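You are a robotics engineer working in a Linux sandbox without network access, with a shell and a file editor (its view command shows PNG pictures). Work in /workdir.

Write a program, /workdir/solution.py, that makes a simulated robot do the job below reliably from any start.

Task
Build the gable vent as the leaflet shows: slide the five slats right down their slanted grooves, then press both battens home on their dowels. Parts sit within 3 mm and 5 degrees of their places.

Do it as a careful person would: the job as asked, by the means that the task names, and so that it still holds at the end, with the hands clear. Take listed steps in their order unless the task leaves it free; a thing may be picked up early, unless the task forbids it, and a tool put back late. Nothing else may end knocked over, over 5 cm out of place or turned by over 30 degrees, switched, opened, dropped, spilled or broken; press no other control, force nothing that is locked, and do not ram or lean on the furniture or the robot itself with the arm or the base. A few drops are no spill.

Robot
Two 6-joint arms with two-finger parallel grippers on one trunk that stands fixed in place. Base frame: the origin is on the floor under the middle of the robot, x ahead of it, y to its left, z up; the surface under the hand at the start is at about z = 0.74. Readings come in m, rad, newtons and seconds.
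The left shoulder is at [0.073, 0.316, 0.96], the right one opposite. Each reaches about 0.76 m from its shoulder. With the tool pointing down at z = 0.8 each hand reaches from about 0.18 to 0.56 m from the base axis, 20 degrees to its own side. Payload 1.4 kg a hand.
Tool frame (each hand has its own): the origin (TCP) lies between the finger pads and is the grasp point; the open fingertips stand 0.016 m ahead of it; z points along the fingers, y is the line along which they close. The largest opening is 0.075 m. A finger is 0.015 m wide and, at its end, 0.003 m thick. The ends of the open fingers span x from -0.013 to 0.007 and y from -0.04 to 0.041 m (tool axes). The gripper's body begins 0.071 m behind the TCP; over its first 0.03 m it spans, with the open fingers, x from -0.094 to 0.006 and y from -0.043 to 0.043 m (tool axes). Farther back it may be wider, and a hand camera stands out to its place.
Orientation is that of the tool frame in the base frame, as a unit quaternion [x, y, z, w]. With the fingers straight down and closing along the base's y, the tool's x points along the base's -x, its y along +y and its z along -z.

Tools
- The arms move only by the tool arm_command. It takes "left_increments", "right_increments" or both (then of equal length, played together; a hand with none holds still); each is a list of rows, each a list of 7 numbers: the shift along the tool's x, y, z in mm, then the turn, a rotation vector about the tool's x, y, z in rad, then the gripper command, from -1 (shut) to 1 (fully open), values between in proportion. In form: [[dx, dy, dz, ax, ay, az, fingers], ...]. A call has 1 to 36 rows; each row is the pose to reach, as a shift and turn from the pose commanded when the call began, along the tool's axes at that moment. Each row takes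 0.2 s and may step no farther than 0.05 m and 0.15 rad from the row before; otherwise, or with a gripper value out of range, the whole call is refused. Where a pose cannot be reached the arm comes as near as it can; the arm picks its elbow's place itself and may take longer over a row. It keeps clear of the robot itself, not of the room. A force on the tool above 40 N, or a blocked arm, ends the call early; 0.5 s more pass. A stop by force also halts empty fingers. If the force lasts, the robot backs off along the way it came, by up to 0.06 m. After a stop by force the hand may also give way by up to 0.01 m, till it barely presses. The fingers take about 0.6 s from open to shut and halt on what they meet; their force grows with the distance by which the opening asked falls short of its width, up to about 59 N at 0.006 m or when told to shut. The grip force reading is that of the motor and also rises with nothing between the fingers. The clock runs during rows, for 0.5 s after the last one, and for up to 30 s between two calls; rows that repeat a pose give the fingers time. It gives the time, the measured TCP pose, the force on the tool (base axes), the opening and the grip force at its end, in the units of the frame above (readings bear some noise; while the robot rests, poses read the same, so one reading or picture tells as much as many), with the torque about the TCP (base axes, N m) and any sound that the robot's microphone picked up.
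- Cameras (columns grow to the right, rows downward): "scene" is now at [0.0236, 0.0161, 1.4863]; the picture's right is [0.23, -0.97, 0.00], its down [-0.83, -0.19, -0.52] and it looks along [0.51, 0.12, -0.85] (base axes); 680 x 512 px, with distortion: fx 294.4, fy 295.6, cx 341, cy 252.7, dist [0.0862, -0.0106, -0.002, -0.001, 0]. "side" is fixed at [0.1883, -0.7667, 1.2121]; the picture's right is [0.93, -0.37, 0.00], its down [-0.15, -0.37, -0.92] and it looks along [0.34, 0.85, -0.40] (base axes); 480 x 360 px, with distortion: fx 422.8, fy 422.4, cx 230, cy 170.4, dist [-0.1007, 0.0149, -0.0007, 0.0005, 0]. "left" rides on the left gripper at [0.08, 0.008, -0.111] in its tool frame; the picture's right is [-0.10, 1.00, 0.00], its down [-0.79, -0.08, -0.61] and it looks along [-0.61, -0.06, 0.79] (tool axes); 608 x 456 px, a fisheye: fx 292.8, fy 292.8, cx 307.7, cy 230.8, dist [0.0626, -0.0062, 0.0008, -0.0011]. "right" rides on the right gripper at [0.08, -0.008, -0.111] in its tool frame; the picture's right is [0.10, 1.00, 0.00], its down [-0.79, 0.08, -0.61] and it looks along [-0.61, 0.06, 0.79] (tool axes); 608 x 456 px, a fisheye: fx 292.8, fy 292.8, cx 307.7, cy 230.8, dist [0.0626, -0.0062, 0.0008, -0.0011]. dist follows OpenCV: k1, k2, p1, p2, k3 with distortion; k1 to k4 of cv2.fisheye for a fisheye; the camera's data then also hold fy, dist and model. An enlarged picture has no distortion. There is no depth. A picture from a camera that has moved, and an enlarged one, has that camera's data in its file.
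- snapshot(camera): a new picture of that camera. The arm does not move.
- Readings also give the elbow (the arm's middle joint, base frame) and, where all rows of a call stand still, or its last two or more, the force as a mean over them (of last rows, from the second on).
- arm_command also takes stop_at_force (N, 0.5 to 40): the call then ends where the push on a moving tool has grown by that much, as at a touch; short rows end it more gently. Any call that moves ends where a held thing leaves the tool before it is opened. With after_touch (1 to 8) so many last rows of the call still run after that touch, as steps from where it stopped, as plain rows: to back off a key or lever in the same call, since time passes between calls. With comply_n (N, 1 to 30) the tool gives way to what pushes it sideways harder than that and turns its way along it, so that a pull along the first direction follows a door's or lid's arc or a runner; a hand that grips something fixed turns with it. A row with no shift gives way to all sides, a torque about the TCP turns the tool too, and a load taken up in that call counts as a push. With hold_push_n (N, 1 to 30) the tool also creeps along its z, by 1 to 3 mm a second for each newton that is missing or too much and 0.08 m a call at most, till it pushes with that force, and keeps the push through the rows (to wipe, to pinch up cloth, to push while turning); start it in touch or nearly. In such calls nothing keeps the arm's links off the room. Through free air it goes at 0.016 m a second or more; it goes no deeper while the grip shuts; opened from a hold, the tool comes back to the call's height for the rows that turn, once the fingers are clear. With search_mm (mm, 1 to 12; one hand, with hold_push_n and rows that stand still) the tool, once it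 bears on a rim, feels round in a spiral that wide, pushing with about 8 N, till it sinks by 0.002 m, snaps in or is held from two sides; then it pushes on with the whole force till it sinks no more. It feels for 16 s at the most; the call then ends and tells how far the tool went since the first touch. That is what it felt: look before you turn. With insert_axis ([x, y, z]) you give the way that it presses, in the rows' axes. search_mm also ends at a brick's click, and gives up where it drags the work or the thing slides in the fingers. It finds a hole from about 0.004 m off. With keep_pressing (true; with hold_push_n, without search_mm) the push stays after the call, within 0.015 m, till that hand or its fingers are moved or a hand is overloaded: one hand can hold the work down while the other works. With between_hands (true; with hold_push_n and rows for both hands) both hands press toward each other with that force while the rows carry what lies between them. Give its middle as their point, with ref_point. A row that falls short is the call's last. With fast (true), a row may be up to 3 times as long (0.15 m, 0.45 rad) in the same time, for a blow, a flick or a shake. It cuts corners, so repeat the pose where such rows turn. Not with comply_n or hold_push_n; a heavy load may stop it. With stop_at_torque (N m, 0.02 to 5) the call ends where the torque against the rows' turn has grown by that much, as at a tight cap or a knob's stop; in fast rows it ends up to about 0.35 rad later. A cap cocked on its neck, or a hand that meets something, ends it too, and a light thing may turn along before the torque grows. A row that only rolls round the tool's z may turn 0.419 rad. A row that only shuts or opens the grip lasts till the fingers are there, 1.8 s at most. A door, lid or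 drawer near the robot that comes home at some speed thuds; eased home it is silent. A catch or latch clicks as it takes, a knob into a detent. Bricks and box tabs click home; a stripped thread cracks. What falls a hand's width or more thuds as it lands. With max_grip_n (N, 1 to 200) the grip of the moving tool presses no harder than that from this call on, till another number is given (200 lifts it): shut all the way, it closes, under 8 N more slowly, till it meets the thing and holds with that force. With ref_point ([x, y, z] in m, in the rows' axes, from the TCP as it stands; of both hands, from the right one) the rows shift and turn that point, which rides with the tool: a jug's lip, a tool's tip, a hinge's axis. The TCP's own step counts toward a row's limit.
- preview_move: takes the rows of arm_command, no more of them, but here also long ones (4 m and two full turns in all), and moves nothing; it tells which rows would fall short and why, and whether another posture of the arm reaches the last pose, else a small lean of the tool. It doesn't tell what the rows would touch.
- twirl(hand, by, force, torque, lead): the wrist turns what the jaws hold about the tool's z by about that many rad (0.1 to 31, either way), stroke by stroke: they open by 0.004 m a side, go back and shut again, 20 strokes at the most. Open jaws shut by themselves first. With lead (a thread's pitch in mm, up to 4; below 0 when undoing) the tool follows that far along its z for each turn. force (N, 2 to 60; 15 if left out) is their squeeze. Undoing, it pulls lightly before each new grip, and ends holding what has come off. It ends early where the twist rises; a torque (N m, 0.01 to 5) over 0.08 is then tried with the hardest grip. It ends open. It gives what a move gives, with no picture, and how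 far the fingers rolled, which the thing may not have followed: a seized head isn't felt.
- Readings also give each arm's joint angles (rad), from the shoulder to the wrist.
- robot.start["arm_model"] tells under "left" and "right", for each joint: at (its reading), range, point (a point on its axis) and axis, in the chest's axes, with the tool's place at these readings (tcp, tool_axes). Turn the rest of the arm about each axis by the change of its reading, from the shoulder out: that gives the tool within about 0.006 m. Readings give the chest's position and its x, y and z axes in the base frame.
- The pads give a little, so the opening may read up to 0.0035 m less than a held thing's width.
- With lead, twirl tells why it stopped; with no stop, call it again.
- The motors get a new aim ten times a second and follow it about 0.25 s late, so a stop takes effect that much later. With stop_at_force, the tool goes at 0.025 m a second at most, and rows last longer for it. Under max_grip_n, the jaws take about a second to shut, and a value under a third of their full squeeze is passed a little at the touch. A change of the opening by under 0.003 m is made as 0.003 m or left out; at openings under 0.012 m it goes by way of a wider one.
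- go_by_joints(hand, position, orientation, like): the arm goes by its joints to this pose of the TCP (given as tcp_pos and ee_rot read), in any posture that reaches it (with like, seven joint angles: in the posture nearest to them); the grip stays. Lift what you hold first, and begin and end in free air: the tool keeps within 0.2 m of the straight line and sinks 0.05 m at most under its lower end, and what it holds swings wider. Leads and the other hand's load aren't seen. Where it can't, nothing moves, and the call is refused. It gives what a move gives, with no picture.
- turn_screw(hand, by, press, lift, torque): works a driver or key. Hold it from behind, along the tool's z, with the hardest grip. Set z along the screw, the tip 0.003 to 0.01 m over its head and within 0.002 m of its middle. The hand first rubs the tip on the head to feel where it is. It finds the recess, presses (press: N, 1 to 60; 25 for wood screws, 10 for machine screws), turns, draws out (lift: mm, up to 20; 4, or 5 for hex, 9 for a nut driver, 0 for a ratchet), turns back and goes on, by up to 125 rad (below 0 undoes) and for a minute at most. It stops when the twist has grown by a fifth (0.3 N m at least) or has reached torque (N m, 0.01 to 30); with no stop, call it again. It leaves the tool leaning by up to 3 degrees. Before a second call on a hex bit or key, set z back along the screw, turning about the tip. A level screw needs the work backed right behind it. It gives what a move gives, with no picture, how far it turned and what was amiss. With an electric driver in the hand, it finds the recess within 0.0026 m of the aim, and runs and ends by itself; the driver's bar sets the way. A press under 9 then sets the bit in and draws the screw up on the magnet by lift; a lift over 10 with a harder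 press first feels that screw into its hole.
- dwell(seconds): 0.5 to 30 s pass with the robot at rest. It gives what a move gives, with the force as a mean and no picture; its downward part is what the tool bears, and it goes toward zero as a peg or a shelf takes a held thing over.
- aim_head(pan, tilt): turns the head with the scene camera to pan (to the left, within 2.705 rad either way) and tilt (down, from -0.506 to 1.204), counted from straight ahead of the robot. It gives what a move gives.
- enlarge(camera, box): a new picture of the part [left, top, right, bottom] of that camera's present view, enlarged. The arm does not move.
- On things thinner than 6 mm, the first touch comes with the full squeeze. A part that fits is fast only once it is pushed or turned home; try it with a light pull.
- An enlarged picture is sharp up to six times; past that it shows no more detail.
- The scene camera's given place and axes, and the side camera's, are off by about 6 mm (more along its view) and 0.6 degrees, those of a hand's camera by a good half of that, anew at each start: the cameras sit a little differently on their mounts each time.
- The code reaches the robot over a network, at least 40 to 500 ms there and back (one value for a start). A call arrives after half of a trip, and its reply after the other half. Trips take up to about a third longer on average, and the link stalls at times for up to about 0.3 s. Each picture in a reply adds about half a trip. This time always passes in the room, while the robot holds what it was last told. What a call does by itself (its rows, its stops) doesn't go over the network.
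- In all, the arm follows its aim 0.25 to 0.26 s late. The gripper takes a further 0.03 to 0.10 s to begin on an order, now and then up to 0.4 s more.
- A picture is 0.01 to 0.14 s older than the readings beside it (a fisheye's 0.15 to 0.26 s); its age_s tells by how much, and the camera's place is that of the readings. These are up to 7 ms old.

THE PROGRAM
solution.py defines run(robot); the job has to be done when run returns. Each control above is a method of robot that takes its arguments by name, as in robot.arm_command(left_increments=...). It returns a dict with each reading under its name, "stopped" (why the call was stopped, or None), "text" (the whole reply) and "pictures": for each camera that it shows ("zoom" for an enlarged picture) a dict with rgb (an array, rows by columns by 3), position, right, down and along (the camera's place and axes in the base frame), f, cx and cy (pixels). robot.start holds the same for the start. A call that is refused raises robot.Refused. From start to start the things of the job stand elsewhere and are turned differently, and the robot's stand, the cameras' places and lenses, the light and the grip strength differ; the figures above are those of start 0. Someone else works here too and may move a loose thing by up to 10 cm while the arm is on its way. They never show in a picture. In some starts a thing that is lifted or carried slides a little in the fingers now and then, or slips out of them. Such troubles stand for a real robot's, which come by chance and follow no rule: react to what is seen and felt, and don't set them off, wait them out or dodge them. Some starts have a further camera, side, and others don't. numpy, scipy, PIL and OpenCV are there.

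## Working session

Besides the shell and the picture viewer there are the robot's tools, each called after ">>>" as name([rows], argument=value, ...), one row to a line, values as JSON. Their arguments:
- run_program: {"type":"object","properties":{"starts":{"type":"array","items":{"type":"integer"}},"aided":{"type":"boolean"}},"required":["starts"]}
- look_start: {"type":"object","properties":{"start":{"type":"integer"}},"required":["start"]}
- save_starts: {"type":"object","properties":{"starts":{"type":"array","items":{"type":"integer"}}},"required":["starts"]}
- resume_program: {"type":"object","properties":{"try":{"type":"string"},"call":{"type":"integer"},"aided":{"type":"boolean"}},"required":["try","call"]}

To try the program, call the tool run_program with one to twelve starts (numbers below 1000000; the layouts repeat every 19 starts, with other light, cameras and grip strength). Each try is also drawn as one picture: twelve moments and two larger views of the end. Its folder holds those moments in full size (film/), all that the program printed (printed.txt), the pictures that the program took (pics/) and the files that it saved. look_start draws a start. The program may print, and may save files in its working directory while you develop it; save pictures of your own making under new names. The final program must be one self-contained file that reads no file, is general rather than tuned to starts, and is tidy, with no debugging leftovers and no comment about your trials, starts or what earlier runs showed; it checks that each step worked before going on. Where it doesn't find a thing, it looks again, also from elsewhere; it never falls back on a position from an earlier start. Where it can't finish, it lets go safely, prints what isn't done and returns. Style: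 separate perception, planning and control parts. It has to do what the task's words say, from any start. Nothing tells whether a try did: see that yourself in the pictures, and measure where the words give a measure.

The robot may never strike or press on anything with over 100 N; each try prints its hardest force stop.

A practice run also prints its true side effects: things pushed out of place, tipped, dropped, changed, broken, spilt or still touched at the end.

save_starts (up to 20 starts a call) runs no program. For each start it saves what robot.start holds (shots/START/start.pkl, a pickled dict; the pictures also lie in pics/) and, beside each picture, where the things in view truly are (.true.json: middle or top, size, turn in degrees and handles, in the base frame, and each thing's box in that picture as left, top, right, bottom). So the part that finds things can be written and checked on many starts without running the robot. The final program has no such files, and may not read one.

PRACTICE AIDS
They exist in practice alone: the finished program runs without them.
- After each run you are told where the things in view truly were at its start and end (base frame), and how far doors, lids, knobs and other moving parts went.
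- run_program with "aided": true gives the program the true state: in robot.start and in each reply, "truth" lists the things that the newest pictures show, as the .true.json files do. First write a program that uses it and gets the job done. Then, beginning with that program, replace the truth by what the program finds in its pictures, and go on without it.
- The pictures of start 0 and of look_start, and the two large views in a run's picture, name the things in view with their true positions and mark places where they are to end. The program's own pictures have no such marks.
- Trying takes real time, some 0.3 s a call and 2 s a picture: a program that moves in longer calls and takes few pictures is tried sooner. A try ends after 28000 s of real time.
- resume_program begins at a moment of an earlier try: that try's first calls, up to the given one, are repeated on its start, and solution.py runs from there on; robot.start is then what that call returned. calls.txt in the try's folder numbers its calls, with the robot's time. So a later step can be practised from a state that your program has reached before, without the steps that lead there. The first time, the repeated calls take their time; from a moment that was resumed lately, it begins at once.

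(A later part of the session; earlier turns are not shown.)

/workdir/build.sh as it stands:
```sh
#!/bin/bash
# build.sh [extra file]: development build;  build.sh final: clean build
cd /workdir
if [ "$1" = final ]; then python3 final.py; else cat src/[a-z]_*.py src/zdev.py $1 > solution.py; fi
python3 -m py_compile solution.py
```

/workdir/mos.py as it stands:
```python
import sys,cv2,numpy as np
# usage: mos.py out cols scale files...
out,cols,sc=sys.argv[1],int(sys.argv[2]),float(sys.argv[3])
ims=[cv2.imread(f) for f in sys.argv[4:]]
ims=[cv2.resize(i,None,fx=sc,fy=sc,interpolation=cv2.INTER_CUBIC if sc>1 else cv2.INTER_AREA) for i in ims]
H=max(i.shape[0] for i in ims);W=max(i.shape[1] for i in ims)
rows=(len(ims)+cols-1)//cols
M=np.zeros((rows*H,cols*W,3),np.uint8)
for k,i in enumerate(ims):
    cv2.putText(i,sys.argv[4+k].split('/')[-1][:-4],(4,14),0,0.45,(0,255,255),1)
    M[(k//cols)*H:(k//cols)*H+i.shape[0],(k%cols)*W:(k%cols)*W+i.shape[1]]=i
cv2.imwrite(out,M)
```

>>> run_program(starts=[84,85,86,87,88,89], aided=true)

```text
start 84: the program ran to its end; ended at 1072 s after 538 calls; force stops 0; side effects: none; picture: runs/039_start84/film.png
truly, at the start (base frame, m): vent frame middle [0.576, -0.021, 0.779], turned 6.0 degrees; cedar slat middle [0.407, 0.311, 0.787], turned -72.0 degrees; cedar slat middle [0.459, 0.328, 0.787], turned -72.0 degrees; cedar slat middle [0.511, 0.345, 0.787], turned -72.0 degrees; cedar slat middle [0.564, 0.363, 0.787], turned -72.0 degrees; cedar slat middle [0.616, 0.38, 0.787], turned -72.0 degrees; cedar batten middle [0.5, -0.251, 0.748], turned -88.0 degrees; cedar batten middle [0.523, -0.323, 0.748], turned 95.0 degrees; slat rack middle [0.511, 0.345, 0.757], turned -72.0 degrees
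truly, at the end (base frame, m): vent frame middle [0.525, -0.048, 0.779], turned -91.0 degrees; cedar slat middle [0.441, -0.047, 0.774], turned -91.0 degrees; cedar slat middle [0.487, -0.048, 0.774], turned -91.0 degrees; cedar slat middle [0.533, -0.049, 0.774], turned -91.0 degrees; cedar slat middle [0.579, -0.049, 0.774], turned -91.0 degrees; cedar slat middle [0.625, -0.05, 0.774], turned -91.0 degrees; cedar batten middle [0.527, 0.072, 0.812], turned -91.0 degrees; cedar batten middle [0.522, -0.168, 0.812], turned -91.0 degrees; slat rack middle [0.513, 0.344, 0.757], turned -73.0 degrees

start 85: the program ran to its end; ended at 782 s after 413 calls; force stops 0; side effects: none; picture: runs/039_start85/film.png
truly, at the start (base frame, m): vent frame middle [0.554, -0.067, 0.779], turned -68.0 degrees; cedar slat middle [0.413, 0.25, 0.787], turned -89.0 degrees; cedar slat middle [0.468, 0.25, 0.787], turned -89.0 degrees; cedar slat middle [0.523, 0.251, 0.787], turned -89.0 degrees; cedar slat middle [0.578, 0.252, 0.787], turned -89.0 degrees; cedar slat middle [0.633, 0.252, 0.787], turned -89.0 degrees; cedar batten middle [0.56, -0.3, 0.748], turned -82.0 degrees; cedar batten middle [0.52, -0.463, 0.748], turned -84.0 degrees; slat rack middle [0.523, 0.251, 0.757], turned -89.0 degrees
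truly, at the end (base frame, m): vent frame middle [0.527, -0.05, 0.779], turned -81.0 degrees; cedar slat middle [0.444, -0.064, 0.774], turned -81.0 degrees; cedar slat middle [0.489, -0.056, 0.774], turned -81.0 degrees; cedar slat middle [0.535, -0.048, 0.774], turned -81.0 degrees; cedar slat middle [0.58, -0.042, 0.774], turned -81.0 degrees; cedar slat middle [0.626, -0.035, 0.774], turned -81.0 degrees; cedar batten middle [0.507, 0.068, 0.812], turned -81.0 degrees; cedar batten middle [0.546, -0.169, 0.812], turned -81.0 degrees; slat rack middle [0.518, 0.253, 0.757], turned -89.0 degrees

start 86: the program ran to its end; ended at 908 s after 432 calls; force stops 0; side effects: none; picture: runs/039_start86/film.png
truly, at the start (base frame, m): vent frame middle [0.514, 0.029, 0.779], turned 78.0 degrees; cedar slat middle [0.368, 0.318, 0.787], turned -59.0 degrees; cedar slat middle [0.415, 0.346, 0.787], turned -59.0 degrees; cedar slat middle [0.462, 0.374, 0.787], turned -59.0 degrees; cedar slat middle [0.509, 0.402, 0.787], turned -59.0 degrees; cedar slat middle [0.557, 0.43, 0.787], turned -59.0 degrees; cedar batten middle [0.457, -0.205, 0.748], turned -74.0 degrees; cedar batten middle [0.584, -0.376, 0.748], turned -91.0 degrees; slat rack middle [0.462, 0.374, 0.757], turned -59.0 degrees
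truly, at the end (base frame, m): vent frame middle [0.414, -0.066, 0.779], turned -179.0 degrees; cedar slat middle [0.414, 0.018, 0.774], turned 1.0 degrees; cedar slat middle [0.413, -0.028, 0.774], turned 1.0 degrees; cedar slat middle [0.413, -0.074, 0.774], turned 1.0 degrees; cedar slat middle [0.414, -0.12, 0.774], turned 1.0 degrees; cedar slat middle [0.414, -0.166, 0.774], turned -179.0 degrees; cedar batten middle [0.294, -0.067, 0.812], turned 1.0 degrees; cedar batten middle [0.534, -0.065, 0.812], turned 1.0 degrees; slat rack middle [0.464, 0.374, 0.757], turned -59.0 degrees

start 87: the program ran to its end; ended at 786 s after 403 calls; force stops 0; side effects: none; picture: runs/039_start87/film.png
truly, at the start (base frame, m): vent frame middle [0.504, -0.128, 0.779], turned -81.0 degrees; cedar slat middle [0.415, 0.213, 0.787], turned -72.0 degrees; cedar slat middle [0.467, 0.23, 0.787], turned -72.0 degrees; cedar slat middle [0.519, 0.248, 0.787], turned -72.0 degrees; cedar slat middle [0.571, 0.265, 0.787], turned -72.0 degrees; cedar slat middle [0.624, 0.283, 0.787], turned -72.0 degrees; cedar batten middle [0.502, -0.34, 0.748], turned -79.0 degrees; cedar batten middle [0.523, -0.516, 0.748], turned 113.0 degrees; slat rack middle [0.519, 0.248, 0.757], turned -72.0 degrees
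truly, at the end (base frame, m): vent frame middle [0.51, -0.133, 0.779], turned -80.0 degrees; cedar slat middle [0.428, -0.148, 0.774], turned -80.0 degrees; cedar slat middle [0.473, -0.14, 0.774], turned -80.0 degrees; cedar slat middle [0.518, -0.131, 0.774], turned -80.0 degrees; cedar slat middle [0.563, -0.123, 0.774], turned -80.0 degrees; cedar slat middle [0.609, -0.116, 0.774], turned -80.0 degrees; cedar batten middle [0.53, -0.252, 0.812], turned -80.0 degrees; cedar batten middle [0.489, -0.015, 0.812], turned 100.0 degrees; slat rack middle [0.522, 0.25, 0.757], turned -72.0 degrees

start 88: the program ran to its end; ended at 747 s after 353 calls; force stops 0; side effects: none; picture: runs/039_start88/film.png
truly, at the start (base frame, m): vent frame middle [0.527, -0.114, 0.779], turned 84.0 degrees; cedar slat middle [0.415, 0.244, 0.787], turned -114.0 degrees; cedar slat middle [0.465, 0.222, 0.787], turned -114.0 degrees; cedar slat middle [0.516, 0.2, 0.787], turned -114.0 degrees; cedar slat middle [0.566, 0.178, 0.787], turned -114.0 degrees; cedar slat middle [0.616, 0.156, 0.787], turned -114.0 degrees; cedar batten middle [0.526, -0.291, 0.748], turned -90.0 degrees; cedar batten middle [0.528, -0.438, 0.748], turned -91.0 degrees; slat rack middle [0.516, 0.2, 0.757], turned -114.0 degrees
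truly, at the end (base frame, m): vent frame middle [0.395, -0.105, 0.779], turned -180.0 degrees; cedar slat middle [0.394, -0.021, 0.774], turned 0.0 degrees; cedar slat middle [0.394, -0.067, 0.774], turned -180.0 degrees; cedar slat middle [0.394, -0.113, 0.774], turned 0.0 degrees; cedar slat middle [0.395, -0.159, 0.774], turned 0.0 degrees; cedar slat middle [0.395, -0.205, 0.774], turned 0.0 degrees; cedar batten middle [0.275, -0.105, 0.812], turned 0.0 degrees; cedar batten middle [0.515, -0.105, 0.812], turned 0.0 degrees

start 89: the program ran to its end; ended at 805 s after 398 calls; force stops 0; side effects: none; picture: runs/039_start89/film.png
truly, at the start (base frame, m): vent frame middle [0.463, 0.014, 0.779], turned -84.0 degrees; cedar slat middle [0.414, 0.326, 0.787], turned -97.0 degrees; cedar slat middle [0.469, 0.32, 0.787], turned -97.0 degrees; cedar slat middle [0.523, 0.313, 0.787], turned -97.0 degrees; cedar slat middle [0.578, 0.307, 0.787], turned -97.0 degrees; cedar slat middle [0.632, 0.3, 0.787], turned -97.0 degrees; cedar batten middle [0.481, -0.168, 0.748], turned -91.0 degrees; cedar batten middle [0.57, -0.257, 0.748], turned -94.0 degrees; slat rack middle [0.523, 0.313, 0.757], turned -97.0 degrees
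truly, at the end (base frame, m): vent frame middle [0.439, -0.058, 0.779], turned -90.0 degrees; cedar slat middle [0.356, -0.059, 0.774], turned -90.0 degrees; cedar slat middle [0.402, -0.058, 0.774], turned 90.0 degrees; cedar slat middle [0.448, -0.057, 0.774], turned -90.0 degrees; cedar slat middle [0.494, -0.056, 0.774], turned 90.0 degrees; cedar slat middle [0.54, -0.056, 0.774], turned -90.0 degrees; cedar batten middle [0.44, -0.178, 0.812], turned -90.0 degrees; cedar batten middle [0.438, 0.062, 0.812], turned -90.0 degrees; slat rack middle [0.523, 0.312, 0.757], turned -97.0 degrees
```

```bash
cd /workdir; grep -c "heard: snap" runs/039*/out.txt; for d in runs/039*; do echo "== $d $(wc -c < $d/printed.txt)"; grep -E "INJECTED|SETBACK|slid|  ! arm|Traceback" $d/out.txt | grep -v "None heard: snap" | cut -c1-110 | head -32; done
```

```text
runs/039_start84/out.txt:2
runs/039_start85/out.txt:2
runs/039_start86/out.txt:2
runs/039_start87/out.txt:2
runs/039_start88/out.txt:2
runs/039_start89/out.txt:2
== runs/039_start84 0
#88 INJECTED MOVE rack@(431,383,787|-72.8) -0.063 -0
#93 slid
#93 SETBACK a thing has slid a long way
#141 INJECTED SLIDE -0.0404
#141 SETBACK a step is out of reach
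#171 SETBACK a thing has slid a long way
#200 INJECTED MOVE rack@(461,248,787|-72.9) 0.0759 -0.0107
#204 slid
#204 SETBACK a thing has slid a long way
#289 INJECTED MOVE batten1@(418,-256,748|1.8) -0.0772 -0
#294 slid
#294 SETBACK a thing has slid a long way
#335 INJECTED MOVE batten0@(474,-328,748|3.9) -0.0432 -0
#339 slid
#339 SETBACK a thing has slid a long way
#357   ! arm_command stopped in row 14 (right hand): the held thing left the tool; the commanded pose is now t
#357 SETBACK the right hand has lost its load
#374 INJECTED SLIDE 0.0669
#382 slid
#382 SETBACK a thing has slid a long way
#525   ! arm_command stopped in row 30 (right hand): the arm was blocked; the commanded pose is now the measur
== runs/039_start85 0
#103 INJECTED MOVE rack@(435,344,787|-89.2) -0.0896 -0
#107 SETBACK a thing is not where it was
#155 INJECTED SLIDE 0.0415
#163 SETBACK a thing has slid a long way
#194 INJECTED MOVE rack@(421,233,787|-89.7) 0.0213 -0.0142
#213 SETBACK something is in the way of the left hand
#303 INJECTED MOVE batten0@(587,-291,748|8.8) 0.0274 0
#307 slid
#346 INJECTED MOVE batten1@(596,-450,748|5.8) 0.0763 0
#350 slid
#350 SETBACK a thing has slid a long way
#368 INJECTED SLIDE -0.0397
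#375 slid
#375 SETBACK a thing has slid a long way
== runs/039_start86 0
#73 INJECTED MOVE rack@(455,385,787|-59.2) -0.0193 -0
#114 INJECTED SLIDE -0.0466
#123 slid
#123 SETBACK a thing has slid a long way
#152 INJECTED MOVE rack@(513,398,787|-59.6) 3.37e-18 0.055
#156 SETBACK a thing is not where it was
#224 INJECTED MOVE batten1@(472,-203,748|15.3) 0.0217 0
#281 SETBACK the batten did not find its dowels
#314 INJECTED MOVE batten0@(554,-381,748|-1.8) -0.024 -0
#320 SETBACK something is in the way of the right hand
#338 INJECTED SLIDE -0.0578
#338 SETBACK a step is out of reach
#369 slid
#369 SETBACK a thing has slid a long way
== runs/039_start87 0
#66 SETBACK the slat did not find its grooves
#95 INJECTED MOVE rack@(461,276,787|-72.0) -0.0494 -0
#99 slid
#99 SETBACK a thing has slid a long way
#147 INJECTED SLIDE -0.0376
#157 SETBACK a thing has slid a long way
#191 INJECTED MOVE rack@(528,247,787|-72.1) 3.37e-18 0.055
#195 SETBACK a thing is not where it was
#276 INJECTED MOVE batten0@(583,-329,748|11.4) 0.0833 0
#279 slid
#279 SETBACK a thing has slid a long way
#321 INJECTED MOVE batten1@(553,-506,748|22.8) 0.0335 0
#325 slid
#325 SETBACK a thing has slid a long way
#346 INJECTED SLIDE 0.0396
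#355 slid
#355 SETBACK a thing has slid a long way
== runs/039_start88 0
#83 INJECTED MOVE rack@(407,159,787|-113.5) 0.0815 0
#87 slid
#87 SETBACK a thing has slid a long way
#134 INJECTED SLIDE 0.0409
#142 slid
#142 SETBACK a thing has slid a long way
#176 INJECTED MOVE rack@(460,237,787|-113.8) -0.0106 0.0174
#253 INJECTED MOVE batten1@(439,-289,748|-0.7) -0.0892 -0
#253 SETBACK a step is out of reach
#296 INJECTED MOVE batten0@(583,-439,748|-1.4) 0.0515 0
#300 SETBACK a thing has slid a long way
#318 INJECTED SLIDE 0.0179
== runs/039_start89 0
#68 INJECTED MOVE rack@(450,353,787|-96.7) -0.0293 -0
#128 INJECTED SLIDE 0.0478
#137 slid
#137 SETBACK a thing has slid a long way
#169 INJECTED MOVE rack@(454,356,787|-96.8) -0.0327 0.0043
#247 INJECTED MOVE batten1@(463,-166,748|-0.7) -0.018 -0
#251 slid
#312 INJECTED MOVE batten0@(515,-249,748|-4.4) -0.0555 -0
#316 slid
#316 SETBACK a thing has slid a long way
#333 INJECTED SLIDE 0.0375
#340 slid
#340 SETBACK a thing has slid a long way
```

```bash
cd /workdir; f(){ echo "== $1"; grep -v preview runs/039_start$1/out.txt | awk -v a=$2 -v b=$3 '{c=substr($1,2)+0; if(c>=a && c<=b)print}' | grep -v "truth cedar" | cut -c1-170; }; f 85 194 214; f 86 314 321;  f 86 262 281 | grep -v glide; f 84 505 538 | grep -v glide
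```

```text
== 85
#194 look l[ 1.2  1.3  1.3 -0.1  0.2 -0.1] r[ 0. -0. -0. -0. -0.  0.] slat2:0.78(16)/1.00(8) batten0:0.81(17)/0.00(0) frame:0.92(125)/0.91(176) rack:0.00(0)/0.85(15)
#194 heights [ 0.2  0.2] 0.858 24.6
#194    truth seat [-0.6  0.1 -0.1] 45
#194 INJECTED MOVE rack@(421,233,787|-89.7) 0.0213 -0.0142
#194 take slat [   0.    0.   31.    0.  180.    0.]
#197 look l[-0.6 -0.7  0.1 -0.2 -0.1 -0.1] rack:0.75(34) frame:0.86(83)
#198     glide l 5 [ 1.3 -1.5 -1.1  0.5  0.1 -0.1] [-0.4 -0.5  0.6] room 0.77
#199 look l[ 0.3  0.1  0.8 -0.1 -0.   0.1] slat1:0.81(14) frame:0.87(52) rack:0.74(33)
#200     glide l 1 [ 0.1 -0.3  0.6  0.1 -0.1  0.2] [ 0.2  0.4  0.6] room 0.82
#202     glide l 8 [-0.5  0.1  1.3  0.2 -0.  -0.1] [ 0.  -0.1 -0.8] room 0.46
#210 look l[ 1.  -1.   1.9 -0.  -0.1 -0.1] r[-0.7 -0.4  0.1 -0.1 -0.2 -0.1] slat1:0.81(10)/0.84(26) batten0:0.74(24)/0.84(25) frame:0.92(143)/0.90(182)
#211     glide l 2 [-1.   0.2 -0.5  0.  -0.2 -0.2] [-2.7  5.9 -1.6] room 0.10
#212     glide l 1 [ 1.3 -3.2  2.8  0.1  0.4  0.4] [-1.5  1.6  0.3] room 0.11
#213     glide l 1 [-1.6  7.8 -6.9 -0.5 -0.8 -0.9] [-3.7 11.3 -1.2] room 0.10
#213 SETBACK something is in the way of the left hand
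== 86
#314 look l[ 0.1 -0.2  0.1  0.1  0.1  0.1] r[-1.1  1.3  1.6 -0.2 -0.1 -0.1] batten1:0.88(36)/0.90(16) batten0:0.88(34)/0.00(0) frame:0.95(254)/0.92(100)
#314 heights [ 1.5 -0.1] 0.886 52.7
#314 INJECTED MOVE batten0@(554,-381,748|-1.8) -0.024 -0
#314 take batten [-60.   0.  13.   0. 156.   0.]
#318 shifted
#318 look r[ 0.2  0.2 -2.5 -0.   0.2  0. ] batten0:0.84(27)
#319     glide r 5 [ 4.2  0.1  1.8 -0.2  0.4 -0.2] [-0.9  0.3  0.8] room 1.22
#320 look r[ 6.2 -0.1 -3.3 -0.1 -0.2  0. ] batten0:0.84(31)
#320 SETBACK something is in the way of the right hand
== 86
#265 look l[ 0.1 -0.1  0.   0.   0.  -0. ] r[ 0.6 -1.1 -0.   0.1  0.1  0.1] batten1:0.73(38)/0.98(10) batten0:0.76(17)/0.00(0) frame:0.90(168)/0.94(77)
#265 align [-1.   0.  -0.6 -1.  -0.3 -0.2]
#269 look l[ 0.  -0.1 -0.   0.  -0.  -0. ] r[ 0.6 -0.8 -1.2  0.1  0.1  0.2] batten1:0.72(37)/0.96(10) batten0:0.76(20)/0.00(0) frame:0.94(159)/0.93(76)
#269 entered [ 2.  -0.4 16.3  2.  -0.7 15.2]
#274 look l[-0.   0.1  0.1 -0.   0.   0. ] r[-1.   1.8 -0.4  0.1  0.  -0.1] batten1:0.70(37)/0.97(10) batten0:0.75(20)/0.00(0) frame:0.94(159)/0.93(77)
#274 entered [ 2.4 -0.5 16.7  2.4 -0.8 14.8]
#280 look l[ 0. -0.  0. -0.  0.  0.] r[-0.   0.2  0.4 -0.   0.  -0.1] batten1:0.71(37)/0.98(10) batten0:0.76(20)/0.00(0) frame:0.94(156)/0.93(76)
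#280 entered [ 1.9 -0.2 16.6  1.9 -0.5 15. ]
#281 SETBACK the batten did not find its dowels
== 84
#506 look l[ 0.5  1.8  0.1  0.   0.   0. ] r[ 0.2  0.9 -0.3 -0.1 -0.  -0.1] batten0:0.92(35)/0.80(20) frame:0.91(217)/0.90(108)
#510 look l[ 0.1  0.1 -0.   0.  -0.  -0. ] r[-0.5 -1.7  0.8  0.1 -0.1  0.1] batten0:0.86(34)/0.83(20) frame:0.88(217)/0.92(111)
#510 align [-0.7  1.6 -0.6 -0.7  2.3 -0.8]
#516 look l[ 0.  -0.   0.1  0.  -0.   0. ] r[-0.2  0.4  0.   0.   0.2  0. ] batten0:0.91(34)/0.84(20) frame:0.87(215)/0.92(115)
#516 align [ 0.8 -0.9  0.   0.8 -1.  -1.2]
#520 look l[ 0.  -0.1  0.  -0.  -0.   0. ] r[-1.5  0.3 -1.6  0.1 -0.4 -0. ] batten0:0.95(33)/0.83(20) frame:0.88(209)/0.88(114)
#520 entered [-0.6 -0.1  8.7 -0.6  0.3  9.6]
#521 press [ -0.  -0. -20.] [-1.  -0.5 16.3] 31.2
#523 press [ -0.  -0. -28.] [  3.6   0.7  21.1] 31.2
#525   ! arm_command stopped in row 30 (right hand): the arm was blocked; the commanded pose is now the measured one heard: snap
#525 press [ -0.  -0. -35.] [-3.6 -1.   2.3] 31.2
#531 look l[ 0.  -0.   0.1  0.   0.  -0. ] r[ 0.9 -0.3  1.8 -0.1  0.3  0.1] batten0:0.87(34)/0.78(23) frame:0.88(218)/0.83(147)
#531 heights [ 0.4 -0. ] 0.836 57.9
```

```bash
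cd /workdir; grep -v preview runs/039_start86/out.txt | awk '{c=substr($1,2)+0; if((c>=224 && c<=262)||(c>281&&c<312))print}' | grep -v -E "truth|glide|survey" | cut -c1-170; python3 mos.py v/a.png 1 0.7 runs/039_start86/look265.jpg
```

```text
#224 look l[-0.5 -0.8  0.6  0.1  0.   0.3] r[ 0.1  0.1  0.1  0.  -0.  -0. ] slat0:0.94(15)/1.00(7) batten0:0.82(49)/0.94(49) batten1:0.68(12)/0.95(36) frame:0.94(197)/0.9
#224 heights [-0.2 -0.5] 0.96 23.3
#224 INJECTED MOVE batten1@(472,-203,748|15.3) 0.0217 0
#224 take batten [   0.    0.   13.    0.  180.    0.]
#228 look r[-2.   0.3 -1.3 -0.3 -0.1  0.1] batten1:0.85(17) batten0:0.96(49) frame:0.96(93)
#230 look r[-0.3  0.5  0.3  0.  -0.  -0.1] batten0:0.96(36) batten1:0.88(14) frame:0.93(65)
#247 look l[ 0.1  0.1 -3.3 -0.3 -0.7  0.1] r[-3.2  1.8  3.   0.1  0.7 -0. ] batten1:0.84(39)/0.94(10) batten0:0.77(20)/0.00(0) frame:0.91(202)/0.93(93)
#253 look l[ 0. -0. -0.  0. -0. -0.] r[ 0.8 -1.3  0.8  0.   0.1  0.1] batten1:0.78(37)/0.97(10) batten0:0.72(17)/0.00(0) frame:0.91(166)/0.94(78)
#253 align [-1.2 -1.6 -1.5 -1.2 -0.8 -0.5]
#259 look l[-0. -0.  0.  0. -0.  0.] r[-0.5  1.   0.3  0.   0.  -0.1] batten1:0.80(38)/0.98(10) batten0:0.62(13)/0.00(0) frame:0.91(166)/0.93(76)
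#259 align [ 1.6 -0.3  1.5  1.6 -0.2  1. ]
#299 look l[-0.2 -0.4 -1.2  0.1 -0.2 -0.4] r[-1.3 -1.   3.7 -0.1  0.4  0.2] batten1:0.87(29)/0.96(10) batten0:0.88(34)/0.00(0) frame:0.96(229)/0.94(85)
#303 look l[-0.   0.  -0.1  0.  -0.   0. ] r[ 0.6  0.2  0.2 -0.   0.2 -0.1] batten1:0.83(29)/0.98(10) batten0:0.89(34)/0.00(0) frame:0.97(218)/0.94(76)
#303 align [-0.4 -0.3 -0.5 -0.4  0.4  0.5]
#307 look l[ 0.  -0.  -0.1  0.  -0.   0. ] r[ 0.1 -0.6 -1.3  0.2  0.  -0. ] batten1:0.83(29)/0.99(10) batten0:0.88(34)/0.00(0) frame:0.96(216)/0.93(72)
#307 entered [-0.4  0.5  9.4 -0.4  0.1  8.7]
#308   ! arm_command None heard: snap
#308 press [ -0.  -0. -20.] [  0.2   1.4  16.1] 31.1
```

View /workdir/v/a.png

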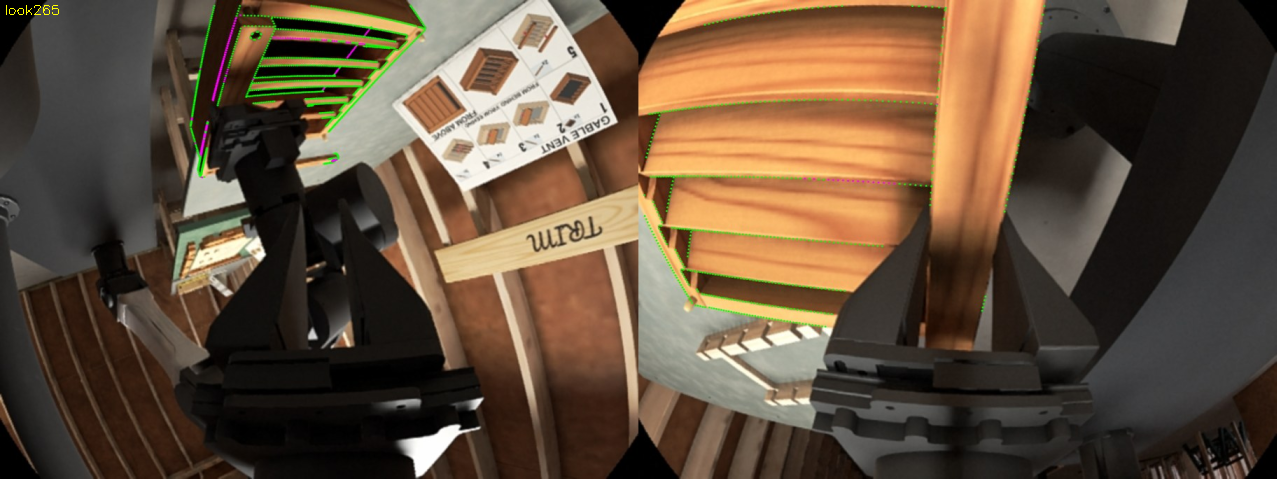

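```bash
cd /workdir; rm -rf src_039; cp -r src src_039; ./build.sh final; wc -l solution.py; awk 'length>125{print FILENAME":"FNR": "length": "$0}' src/[a-z]_*.py | grep -v "note(" | cut -c1-190; cat final.py
```

```text
used once: ['run']
unused in matches {'score'}
undefined: set()
lines 2480 longest 139 over 130: 11 over 120: 55
2480 solution.py
src/c_vision.py:385: 126:             outward = (onward - pixels)[..., ::-1] * (-1, 1) * np.where(sees1 & (first_is_lighter | ~sees2), 1, -1)[..., None]
src/c_vision.py:448: 126:             scores[np.abs(wrap(yaws - yaws[k], np.pi)) < 10 * DEG, max(row - 3, 0):row + 4, max(column - 3, 0):column + 4] = 0
src/f_bench.py:148: 126:         The estimates in `also` are refined along with it. Returns whether it was found with more than the `least` support."""
src/g_plan.py:154: 130:         eyes = np.array([pose(np.c_[r, np.cross(-o, r), -o], spot + o * distance * s) for r, o, s in zip(right, offsets, scales)])
src/h_grips.py:171: 130:         frame, is_fitter, (_, width, thickness) = self.bench.frame.pose[None], arm is self.rig.fitter(part), size_from(face, part)
src/h_grips.py:176: 126:         tools, costs = holds((0, -40, 40, -80, 80) if is_fitter else (-60, 60, -85, 85), thickness / 2 - 4 * MM, (0, -20, 20))
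src/h_grips.py:189: 129:                 gap = min(self._leeway(part.pose @ tool @ shift(z=-back), width, others) - back / 15 for back in (0, 0.03, 0.06))
src/h_grips.py:200: 131:         options = [(FACES[face] @ end @ tool, cost, skin_of(tuple(gripper_solids(opening_for(size_from(face, part)[1]))), 12 * MM))
src/h_grips.py:207: 127:         costs = costs + strains + np.maximum(self.strain(taker, places @ tools), self.strain(taker, places @ tools @ APPROACH))
src/h_grips.py:285: 128:             xs, ys, yaws = bench.front + np.arange(0.16, 0.27, 0.05), np.arange(-0.55, 0.56, 0.05), np.arange(-40, 41, 20) * DEG
src/h_grips.py:287: 127:             places = [flat(x, y, BENCH_Z + size_from(face, part)[2] / 2, yaw) for x, y, yaw in itertools.product(xs, ys, yaws)]
src/h_grips.py:291: 126:         return base, cheapest(places, self.strain(arm, tools) + self.strain(arm, shift(z=40 * MM) @ tools) + tools[..., 0, 3])
src/h_grips.py:297: 132:         size, spot = (SLAT_SIZE, np.clip(8 * slope, -0.06, 0.06)) if part.shape is SLAT else (BATTEN_SIZE, np.copysign(0.11, slope))
src/h_grips.py:300: 134:         costs = np.array([costs + np.max([self.strain(arm, seat @ shift(z=rise) @ tools) for rise in (0, heights.max() + 20 * MM)], 0)
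src/h_grips.py:340: 133:         spots = np.array([flat(0, y, FRAME_TOP, yaw) for y in np.arange(-0.2, 0.17, 0.01) for yaw in np.arange(-180, 180, 10) * DEG])
src/h_grips.py:357: 139:             way[:, :2, 3] += np.outer(shares, (goal - start)[:2, 3]) + np.outer(np.abs(np.sin(np.pi * shares)) ** 0.7, (-inward, sideways))
src/h_grips.py:359: 139:             if near.min() > min(near_limit, near[0], near[-1]) - 10 * MM and far.max() < far_limit and arm.room_at(way @ hold).min() > 0.1:
src/h_grips.py:362: 128:                         and all(self._leeway(place @ hold, WALL, self._neighbours()) > 4 * MM for place in (*way[2::2], goal))):
src/h_grips.py:375: 130:         grips = [(wall @ end @ tool, self.MOVE + cost) for wall in walls for end in EITHER_END for tool, cost in zip(*WALL_HOLDS)]
src/h_grips.py:389: 135:         costs = costs + np.array([self.strain(arm, here @ hold) / 2 if self._leeway(here @ hold, WALL, in_the_way) > 4 * MM else np.inf
src/i_skills.py:45: 131:             arm.glide(self.space.above(arm, arm.pose @ shift(z=-min(depth, 40 * MM)), max(depth - 30 * MM, 0)), lead=arm.free_lead)
src/i_skills.py:68: 132:         if not any(self.look_from(observer, spots.mean(0), toward, landmarks=self.sights(spots), keep_clear=keep_clear, berth=berth)
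src/i_skills.py:263: 127:         pattern = ((0, 1), (0, -1), (0, 0)) + ((0.6, 0), (0.6, 1), (-0.6, 1), (-0.6, -1), (0.6, -1), (0, 0)) * bool(high.all())
src/j_job.py:141: 131:         self.skills.insert_slat(groove, cheapest(EITHER_END, self.planner.slat_fitting(self.bench.frame.pose[None], groove)[0, 0]))
src/j_job.py:149: 132:         self.skills.place_batten(stile, cheapest(EITHER_END, self.planner.batten_fitting(self.bench.frame.pose[None], stile)[0, 0]))
src/j_job.py:218: 128:             print('Not done: {} of the slats and {} of the battens are not home ({}).'.format(*self.left_to_do(), self.trouble))
import ast,glob,re,collections
src=''.join(open(f).read() for f in sorted(glob.glob('/workdir/src/[a-z]_*.py')))
DEV={'dump','note','watch','truths','seated','traced'}
def dev(n):
    if isinstance(n,ast.Expr): return dev(n.value)
    if isinstance(n,ast.Call): return isinstance(n.func,ast.Name) and n.func.id in DEV
    if isinstance(n,ast.IfExp): return dev(n.body) and dev(n.orelse)
    if isinstance(n,ast.If): return not n.orelse and all(map(dev,n.body))
    return False
tree=ast.parse(src);drop=set();keep=set()
for n in ast.walk(tree):
    if isinstance(n,ast.stmt) and dev(n): drop|=set(range(n.lineno,n.end_lineno+1))
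lines=src.split('\n')
out='\n'.join(l for i,l in enumerate(lines,1) if i not in drop)
tree=ast.parse(out)
# every dropped line held dev statements only
for n in ast.walk(ast.parse(src)):
    if isinstance(n,ast.stmt) and n.lineno in drop: assert dev(n),lines[n.lineno-1]
out=re.sub(r'\n{4,}','\n\n\n',out).rstrip()+'\n'
open('/workdir/solution.py','w').write(out)
words=collections.Counter(re.findall(r'[A-Za-z_]\w*',out))
defs=[n.name for n in ast.walk(tree) if isinstance(n,(ast.FunctionDef,ast.ClassDef))]
defs+=[n.id for n in ast.walk(tree) if isinstance(n,ast.Name) and isinstance(n.ctx,ast.Store)]
defs+=[n.attr for n in ast.walk(tree) if isinstance(n,ast.Attribute) and isinstance(n.ctx,ast.Store)]
print('used once:',sorted({d for d in defs if words[d]<2}))
for fn in ast.walk(tree):
    if isinstance(fn,ast.FunctionDef):
        st={n.id for n in ast.walk(fn) if isinstance(n,ast.Name) and isinstance(n.ctx,ast.Store)}|{a.arg for a in fn.args.args}
        ld={n.id for n in ast.walk(fn) if isinstance(n,ast.Name) and isinstance(n.ctx,ast.Load)}
        if st-ld-{'_','self'}: print('unused in',fn.name,st-ld-{'_','self'})
import builtins
known=set(defs)|set(dir(builtins))|{a.arg for n in ast.walk(tree) if isinstance(n,ast.arguments) for a in n.args+n.kwonlyargs+[x for x in (n.vararg,n.kwarg) if x]}|{a.asname or a.name for n in ast.walk(tree) if isinstance(n,(ast.Import,ast.ImportFrom)) for a in n.names}|{n.name for n in ast.walk(tree) if isinstance(n,ast.ExceptHandler)}
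print('undefined:',{n.id for n in ast.walk(tree) if isinstance(n,ast.Name)}-known)
print('lines',out.count('\n'),'longest',max(map(len,out.split('\n'))),'over 130:',sum(len(l)>130 for l in out.split('\n')), 'over 120:',sum(len(l)>120 for l in out.split('\n')))
```

```bash
cd /workdir; sed -n 274,400p src/h_grips.py; sed -n 1,22p src/a_geom.py; python3 -c "import black" ; python3 -c "import yapf"; python3 -c "import autopep8"
```

```text
        """The batten to fit next, and its stile. Taking the nearer one first makes room for the frame."""
        frame = self.bench.frame.pose
        return min(self.batten_costs(frame[None], stiles), key=lambda c: c[2][0] + 3 * apart(c[0].pose, frame)[0])[:2]

    def parking(self, arm):
        """Where the arm can best set its load down: a slat in the rack, a batten on a free part of the bench.
        Returns what the part then rides on, and its pose on that."""
        bench, part, face = self.bench, arm.load, face_of(inverse(arm.load.local))
        if part.shape is SLAT and self.is_ready(arm) and bench.rack in bench.found:
            base, places = bench.rack, np.array(bench.empty_slots())
        else:
            xs, ys, yaws = bench.front + np.arange(0.16, 0.27, 0.05), np.arange(-0.55, 0.56, 0.05), np.arange(-40, 41, 20) * DEG
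            base, skin, things = None, skin_of(tuple(part.shape.solids), 20 * MM), self.space.resting()
            places = [flat(x, y, BENCH_Z + size_from(face, part)[2] / 2, yaw) for x, y, yaw in itertools.product(xs, ys, yaws)]
            places = np.array([place for place in places if nearest(apply(place, skin), things) > 40 * MM])
        places = places.reshape(-1, 1, 4, 4) @ EITHER_END @ inverse(FACES[face])
        tools = (places if base is None else base.pose @ places) @ inverse(part.local)
        return base, cheapest(places, self.strain(arm, tools) + self.strain(arm, shift(z=40 * MM) @ tools) + tools[..., 0, 3])

    def pushing(self, part, heights):
        """The arm that can best push a fitted part home with shut fingertips, and its tool's pose in the part's axes.
        A batten is pushed by its higher end; a slat, which would jam, only somewhat nearer to that."""
        frame, slope = self.bench.frame.pose, heights[0] - heights[1]
        size, spot = (SLAT_SIZE, np.clip(8 * slope, -0.06, 0.06)) if part.shape is SLAT else (BATTEN_SIZE, np.copysign(0.11, slope))
        tools, seat = shift(z=size[2] / 2) @ PUSHES @ shift(z=-FINGERTIP), frame @ self.bench.seat(part)
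        costs = np.abs(PUSHES[:, 0, 3] - spot) / 0.06 + np.arccos(-PUSHES[:, 2, 2]) / (40 * DEG)
        costs = np.array([costs + np.max([self.strain(arm, seat @ shift(z=rise) @ tools) for rise in (0, heights.max() + 20 * MM)], 0)
                          if arm.load is None else costs + np.inf for arm in self.rig.arms])
        gripper = skin_of(tuple(gripper_solids(0.0)), 6 * MM)
        others = solids_of(body for body in self.bench.riders(self.bench.frame) if body is not part)
        for side, index in zip(*np.unravel_index(np.argsort(costs, axis=None)[:200], costs.shape)):
            if np.isfinite(costs[side, index]) and nearest(apply(seat @ tools[index], gripper), others) > 4 * MM:
                return self.rig.arms[side], tools[index]
        raise Setback('a part that has to be pushed is out of reach')

    def service(self, frames, grooves, stiles):
        """The cost of the remaining work for each frame pose; infinite where not even its next part can be done."""
        battens = np.min([cost for *_, cost in self.batten_costs(frames, stiles)], 0) / 2
        if not grooves:
            return battens
        slats = np.max([self.slat_fitting(frames, groove).min((1, 2)) for groove in {grooves[0], grooves[-1]}], 0)
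        if self.rig.left.load is None and self.bench.racked():
            slats = slats + self.slat_supply(frames)
        return slats + np.minimum(battens, self.LATER)

    def _neighbours(self):
        return [body for body in self.bench.bodies() if not body.rides_on(self.bench.frame) and not self.bench.is_held(body)]

    def _gaps(self, frames, over=0.0):
        """For each frame pose, the room to spare beside the things that stand higher than `over` on the bench."""
        return outline_gaps(frames, [point for body in self._neighbours() for point in footprint(body, over)])

    @staticmethod
    def _leeway(tool, width, bodies):
        """How far a gripper that is open for a part of that width stays from the bench and the bodies, up to 5 mm."""
        points = apply(tool, skin_of(tuple(gripper_solids(opening_for(width))), 12 * MM))
        least = min(points[:, 2].min() - BENCH_Z, 5 * MM)
        return nearest(points, solids_of(bodies), least)

    def _depths(self, frames):
        """How far each frame pose reaches toward the robot and away from it."""
        half = np.abs(frames[:, 0, :2]) @ FRAME_SIZE[:2] / 2
        return frames[:, 0, 3] - half, frames[:, 0, 3] + half

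    def _spots(self):
        """Poses at which the frame can be put down, and how tight each one is."""
        spots = np.array([flat(0, y, FRAME_TOP, yaw) for y in np.arange(-0.2, 0.17, 0.01) for yaw in np.arange(-180, 180, 10) * DEG])
        spots[:, 0, 3] = self.bench.front + self._depths(spots)[1]
        spots = np.vstack([shift(margin * MM) @ spots for margin in (-15, -4, 8, 25, 45, 65, 85, 105, 125, 145)])
        spots = spots[self._depths(spots)[1] < self.space.far_limit()]
        gaps = self._gaps(spots)
        tightness = 25 * (np.maximum(30 * MM - gaps, 0) + np.maximum(self.bench.front + 8 * MM - self._depths(spots)[0], 0))
        return spots[gaps > 10 * MM], tightness[gaps > 10 * MM]

    def _way(self, arm, hold, goal, lift):
        """Frame poses from its place to the goal if it can be taken there at that height, else None."""
        start = level(self.bench.frame.pose, FRAME_TOP + lift)
        shares = np.linspace(0, 1, 13)
        turned = wrap(yaw_of(goal) - yaw_of(start))
        near_limit, far_limit = self.bench.front * (lift == 0), self.space.far_limit() + 10 * MM
        for angle, inward, sideways in itertools.product((turned, turned - np.sign(turned) * 2 * np.pi),
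                                                         (0, 0.04, 0.08), (0, -0.03, 0.03)):
            way = start @ turn('z', angle * shares)
            way[:, :2, 3] += np.outer(shares, (goal - start)[:2, 3]) + np.outer(np.abs(np.sin(np.pi * shares)) ** 0.7, (-inward, sideways))
            near, far = self._depths(way)
            if near.min() > min(near_limit, near[0], near[-1]) - 10 * MM and far.max() < far_limit and arm.room_at(way @ hold).min() > 0.1:
                gaps = self._gaps(way, max(lift - 22 * MM, 0))
                if (gaps.min() >= min(15 * MM, gaps[0] - 2 * MM, gaps[-1] - 2 * MM)
                        and all(self._leeway(place @ hold, WALL, self._neighbours()) > 4 * MM for place in (*way[2::2], goal))):
                    return list(way)
        return None

    def frame_move(self, arms, grooves, stiles, thrifty=True, elsewhere=False):
        """The next move of the frame as (arm, hold, poses), or None where it is best left as it stands.
        With `elsewhere`, its present place has proved to be a bad one."""
        here, loaded = self.bench.frame.pose, len(grooves) < GROOVES
        staying = self.service(here[None], grooves, stiles)[0] + 3 * elsewhere
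        if staying < (self.MOVE if thrifty and not loaded else 1.5):
            return None
        spots, tightness = self._spots()
        walls = RAILS if loaded else RAILS + STILES
        grips = [(wall @ end @ tool, self.MOVE + cost) for wall in walls for end in EITHER_END for tool, cost in zip(*WALL_HOLDS)]
        in_the_way = self._neighbours() + [batten for batten in self.bench.battens if batten.base is self.bench.frame]
        choices = [(arm, hold, cost) for hold, cost in grips for arm in arms]
        strains = np.array([self.strain(arm, spots @ hold) + tightness for arm, hold, _ in choices]) / 2
        prices = np.array([cost for *_, cost in choices])[:, None]
        to_go = serving = self.service(spots, grooves, stiles)
        for _ in range(2):
            onward = (strains + prices + (strains + to_go).min(1, keepdims=True, initial=np.inf)).min(0)
            to_go = np.minimum(to_go, onward + 0.3 * (1 + len(self.goals) ** 2))
        distances, turns = apart_in_plan(spots, here)
        to_go = np.where(turns < 25 * DEG, serving, to_go) + 3 * (elsewhere & (turns < 20 * DEG) & (distances < 40 * MM))
        for distance, angle in (apart_in_plan(spots, goal) for goal in self.goals):
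            to_go = to_go + 0.6 * ((distance < 15 * MM) & (angle < 5 * DEG))
        costs = to_go + strains + prices + distances + (1.0 if loaded else 0.05) * turns
        costs = costs + np.array([self.strain(arm, here @ hold) / 2 if self._leeway(here @ hold, WALL, in_the_way) > 4 * MM else np.inf
                                  for arm, hold, _ in choices])[:, None]
        best, least = None, staying
        for index in np.argsort(costs, axis=None)[:400]:
            (arm, hold, _), goal, cost = choices[index // len(spots)], spots[index % len(spots)], costs.flat[index]
            for lift, extra in self.LIFTS[2:] if loaded else self.LIFTS:
                way = self._way(arm, hold, goal, lift) if cost + extra < least else None
                if way is not None:
                    best, least = (arm, hold, way), cost + extra
        self.goals += best[2][-1:] if best else []
        note('frame move', staying, least, best and [best[0].side, best[1], best[2][-1]])
        return best
"""Builds the gable vent: five slats into their slanted grooves, two battens onto their dowels."""
import functools
import itertools

import cv2
import numpy as np
from scipy.spatial import ConvexHull
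from scipy.spatial.transform import Rotation

# =============================================================================
# Geometry helpers. A pose is a 4 x 4 matrix; lengths are metres.
# =============================================================================

MM = 1e-3
DEG = np.pi / 180


def pose(rotation=None, position=(0, 0, 0)):
    result = np.eye(4)
    if rotation is not None:
        result[:3, :3] = rotation
    result[:3, 3] = positionTraceback (most recent call last):
  File "<string>", line 1, in <module>
    import black
ModuleNotFoundError: No module named 'black'
Traceback (most recent call last):
  File "<string>", line 1, in <module>
    import yapf
ModuleNotFoundError: No module named 'yapf'
Traceback (most recent call last):
  File "<string>", line 1, in <module>
    import autopep8
ModuleNotFoundError: No module named 'autopep8'
```

```bash
cd /workdir; awk 'length>120 && length<=125{print FILENAME":"FNR": "$0}' src/[a-z]_*.py | grep -v "note(" | sed 's/^src.//;s/:  */: /g' | cut -c1-150
```

```text
b_parts.py:206: Solid(np.vstack([box_corners((-45, -50, -40), (45, 50, 100)), box_corners((210, -35, 25), (280, 35, 95))]) * MM),
c_vision.py:143: return contrast ** 2 / (contrast ** 2 + 0.16 ** 2) * (0.1 + 0.9 * further_in[..., 3]) * (1 - 0.45 * toward_brighter_wood)
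c_vision.py:204: self.lens = np.stack([picture.pixels(self.points + 0.1 * MM * axis) - self.pixels for axis in AXES], -1) / (0.1 * MM)
c_vision.py:282: pieces = [(o.picture, o.pixels[::thin], o.flow(estimate)[::thin], o.trust[::thin], direction_index(o.across[::thin]))
c_vision.py:310: results.append((self.support(bodies, pictures)[0] - 0.003 * (estimate.deviation() ** 2).sum(), estimate.local))
c_vision.py:314: """Where the fit is poor, seeks an estimate once more with a wider spread. Returns whether that clearly helped."""
c_vision.py:398: merits = np.concatenate([self.merit(batch, blur) for batch in np.array_split(guesses, len(guesses) // 2000)])
e_arm.py:110: steps = [max(distance / self.ROW_SHIFT, angle / self.ROW_TURN) for distance, angle in map(apart, tools, tools[1:])]
f_bench.py:67: return [slot for slot in slots if all(abs(slat.local[1, 3] - slot[1, 3]) > RACK_PITCH / 2 for slat in self.racked())]
f_bench.py:126: return Picture(self.rig.call('enlarge', camera='scene', box=box)['pictures']['zoom'], self.head, self.rig.screens())
g_plan.py:76: on_tool = np.vstack([skin_of(tuple(gripper[:4]), 16 * MM), skin_of(tuple(gripper[4:]), 8 * MM), self.carried(arm)])
g_plan.py:79: links = [apply(place, skin_of((solid,), 35 * MM)) for place, solid in zip(arm.calibration.links(joints), LINKS)]
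g_plan.py:131: return joints + self.random.uniform(0, 0.7) * (toward - joints) + tuck + self.random.normal(size=6) * 0.25 * boldness
g_plan.py:174: if all(np.abs(joints[index] - other).max() > 0.4 for other in given) and clearance(joints[index]) > self.GAP:
g_plan.py:180: """A rough test for many joint readings at once: the indices of those at which the arm's corners keep the gap."""
h_grips.py:30: PUSHES = np.array([shift(offset * MM) @ turn('x', tilt * DEG) @ turn('y', lean * DEG) @ turn('z', yaw * DEG) @ FINGERS_DOWN
h_grips.py:93: """The cost of the open gripper's nearness to a box on the bench: poses of the box x tool poses in the part's axes."""
h_grips.py:95: low = np.ma.masked_where(points[..., 2:].repeat(2, -1) > BENCH_Z + size[2] + 4 * MM - part.pose[2, 3], points[..., :2])
h_grips.py:128: costs = self.fitting(self.rig.right, frames @ batten_seat(stile), (shift(), shift(z=35 * MM)), BATTEN_HOLDS, fresh)
h_grips.py:170: """Holds on a part from one face, in that face's axes. Their costs include the steps that would have to follow."""
h_grips.py:186: tools, costs = self.taking(arm, part.pose @ FACES[face], usual, SLAT_SLANT if width > 40 * MM else BATTEN_SLANT)
h_grips.py:197: """The pose in the air at which a load is best passed to the other hand, and the hold by which that one takes it."""
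h_grips.py:204: tools, costs = np.array([tool for tool, _ in options]).reshape(-1, 4, 4), np.array([cost for _, cost in options])
h_grips.py:320: return [body for body in self.bench.bodies() if not body.rides_on(self.bench.frame) and not self.bench.is_held(body)]
h_grips.py:345: tightness = 25 * (np.maximum(30 * MM - gaps, 0) + np.maximum(self.bench.front + 8 * MM - self._depths(spots)[0], 0))
h_grips.py:385: to_go = np.where(turns < 25 * DEG, serving, to_go) + 3 * (elsewhere & (turns < 20 * DEG) & (distances < 40 * MM))
j_job.py:54: for arm, toward in ((left, (-0.3, 0.8, 1)), (right, (-0.3, -0.8, 1)), (left if spot[1] > 0 else right, (0.2, 0, 1))):
j_job.py:65: for arm, things in ((self.rig.left, [bench.frame, bench.rack]), (self.rig.right, [bench.frame, bench.battens[0]])):
j_job.py:67: self.skills.look_from(arm, thing.pose[:3, 3], unit(arm.model.base - thing.pose[:3, 3]) * 0.7 + AXES[2], 0.33)
```

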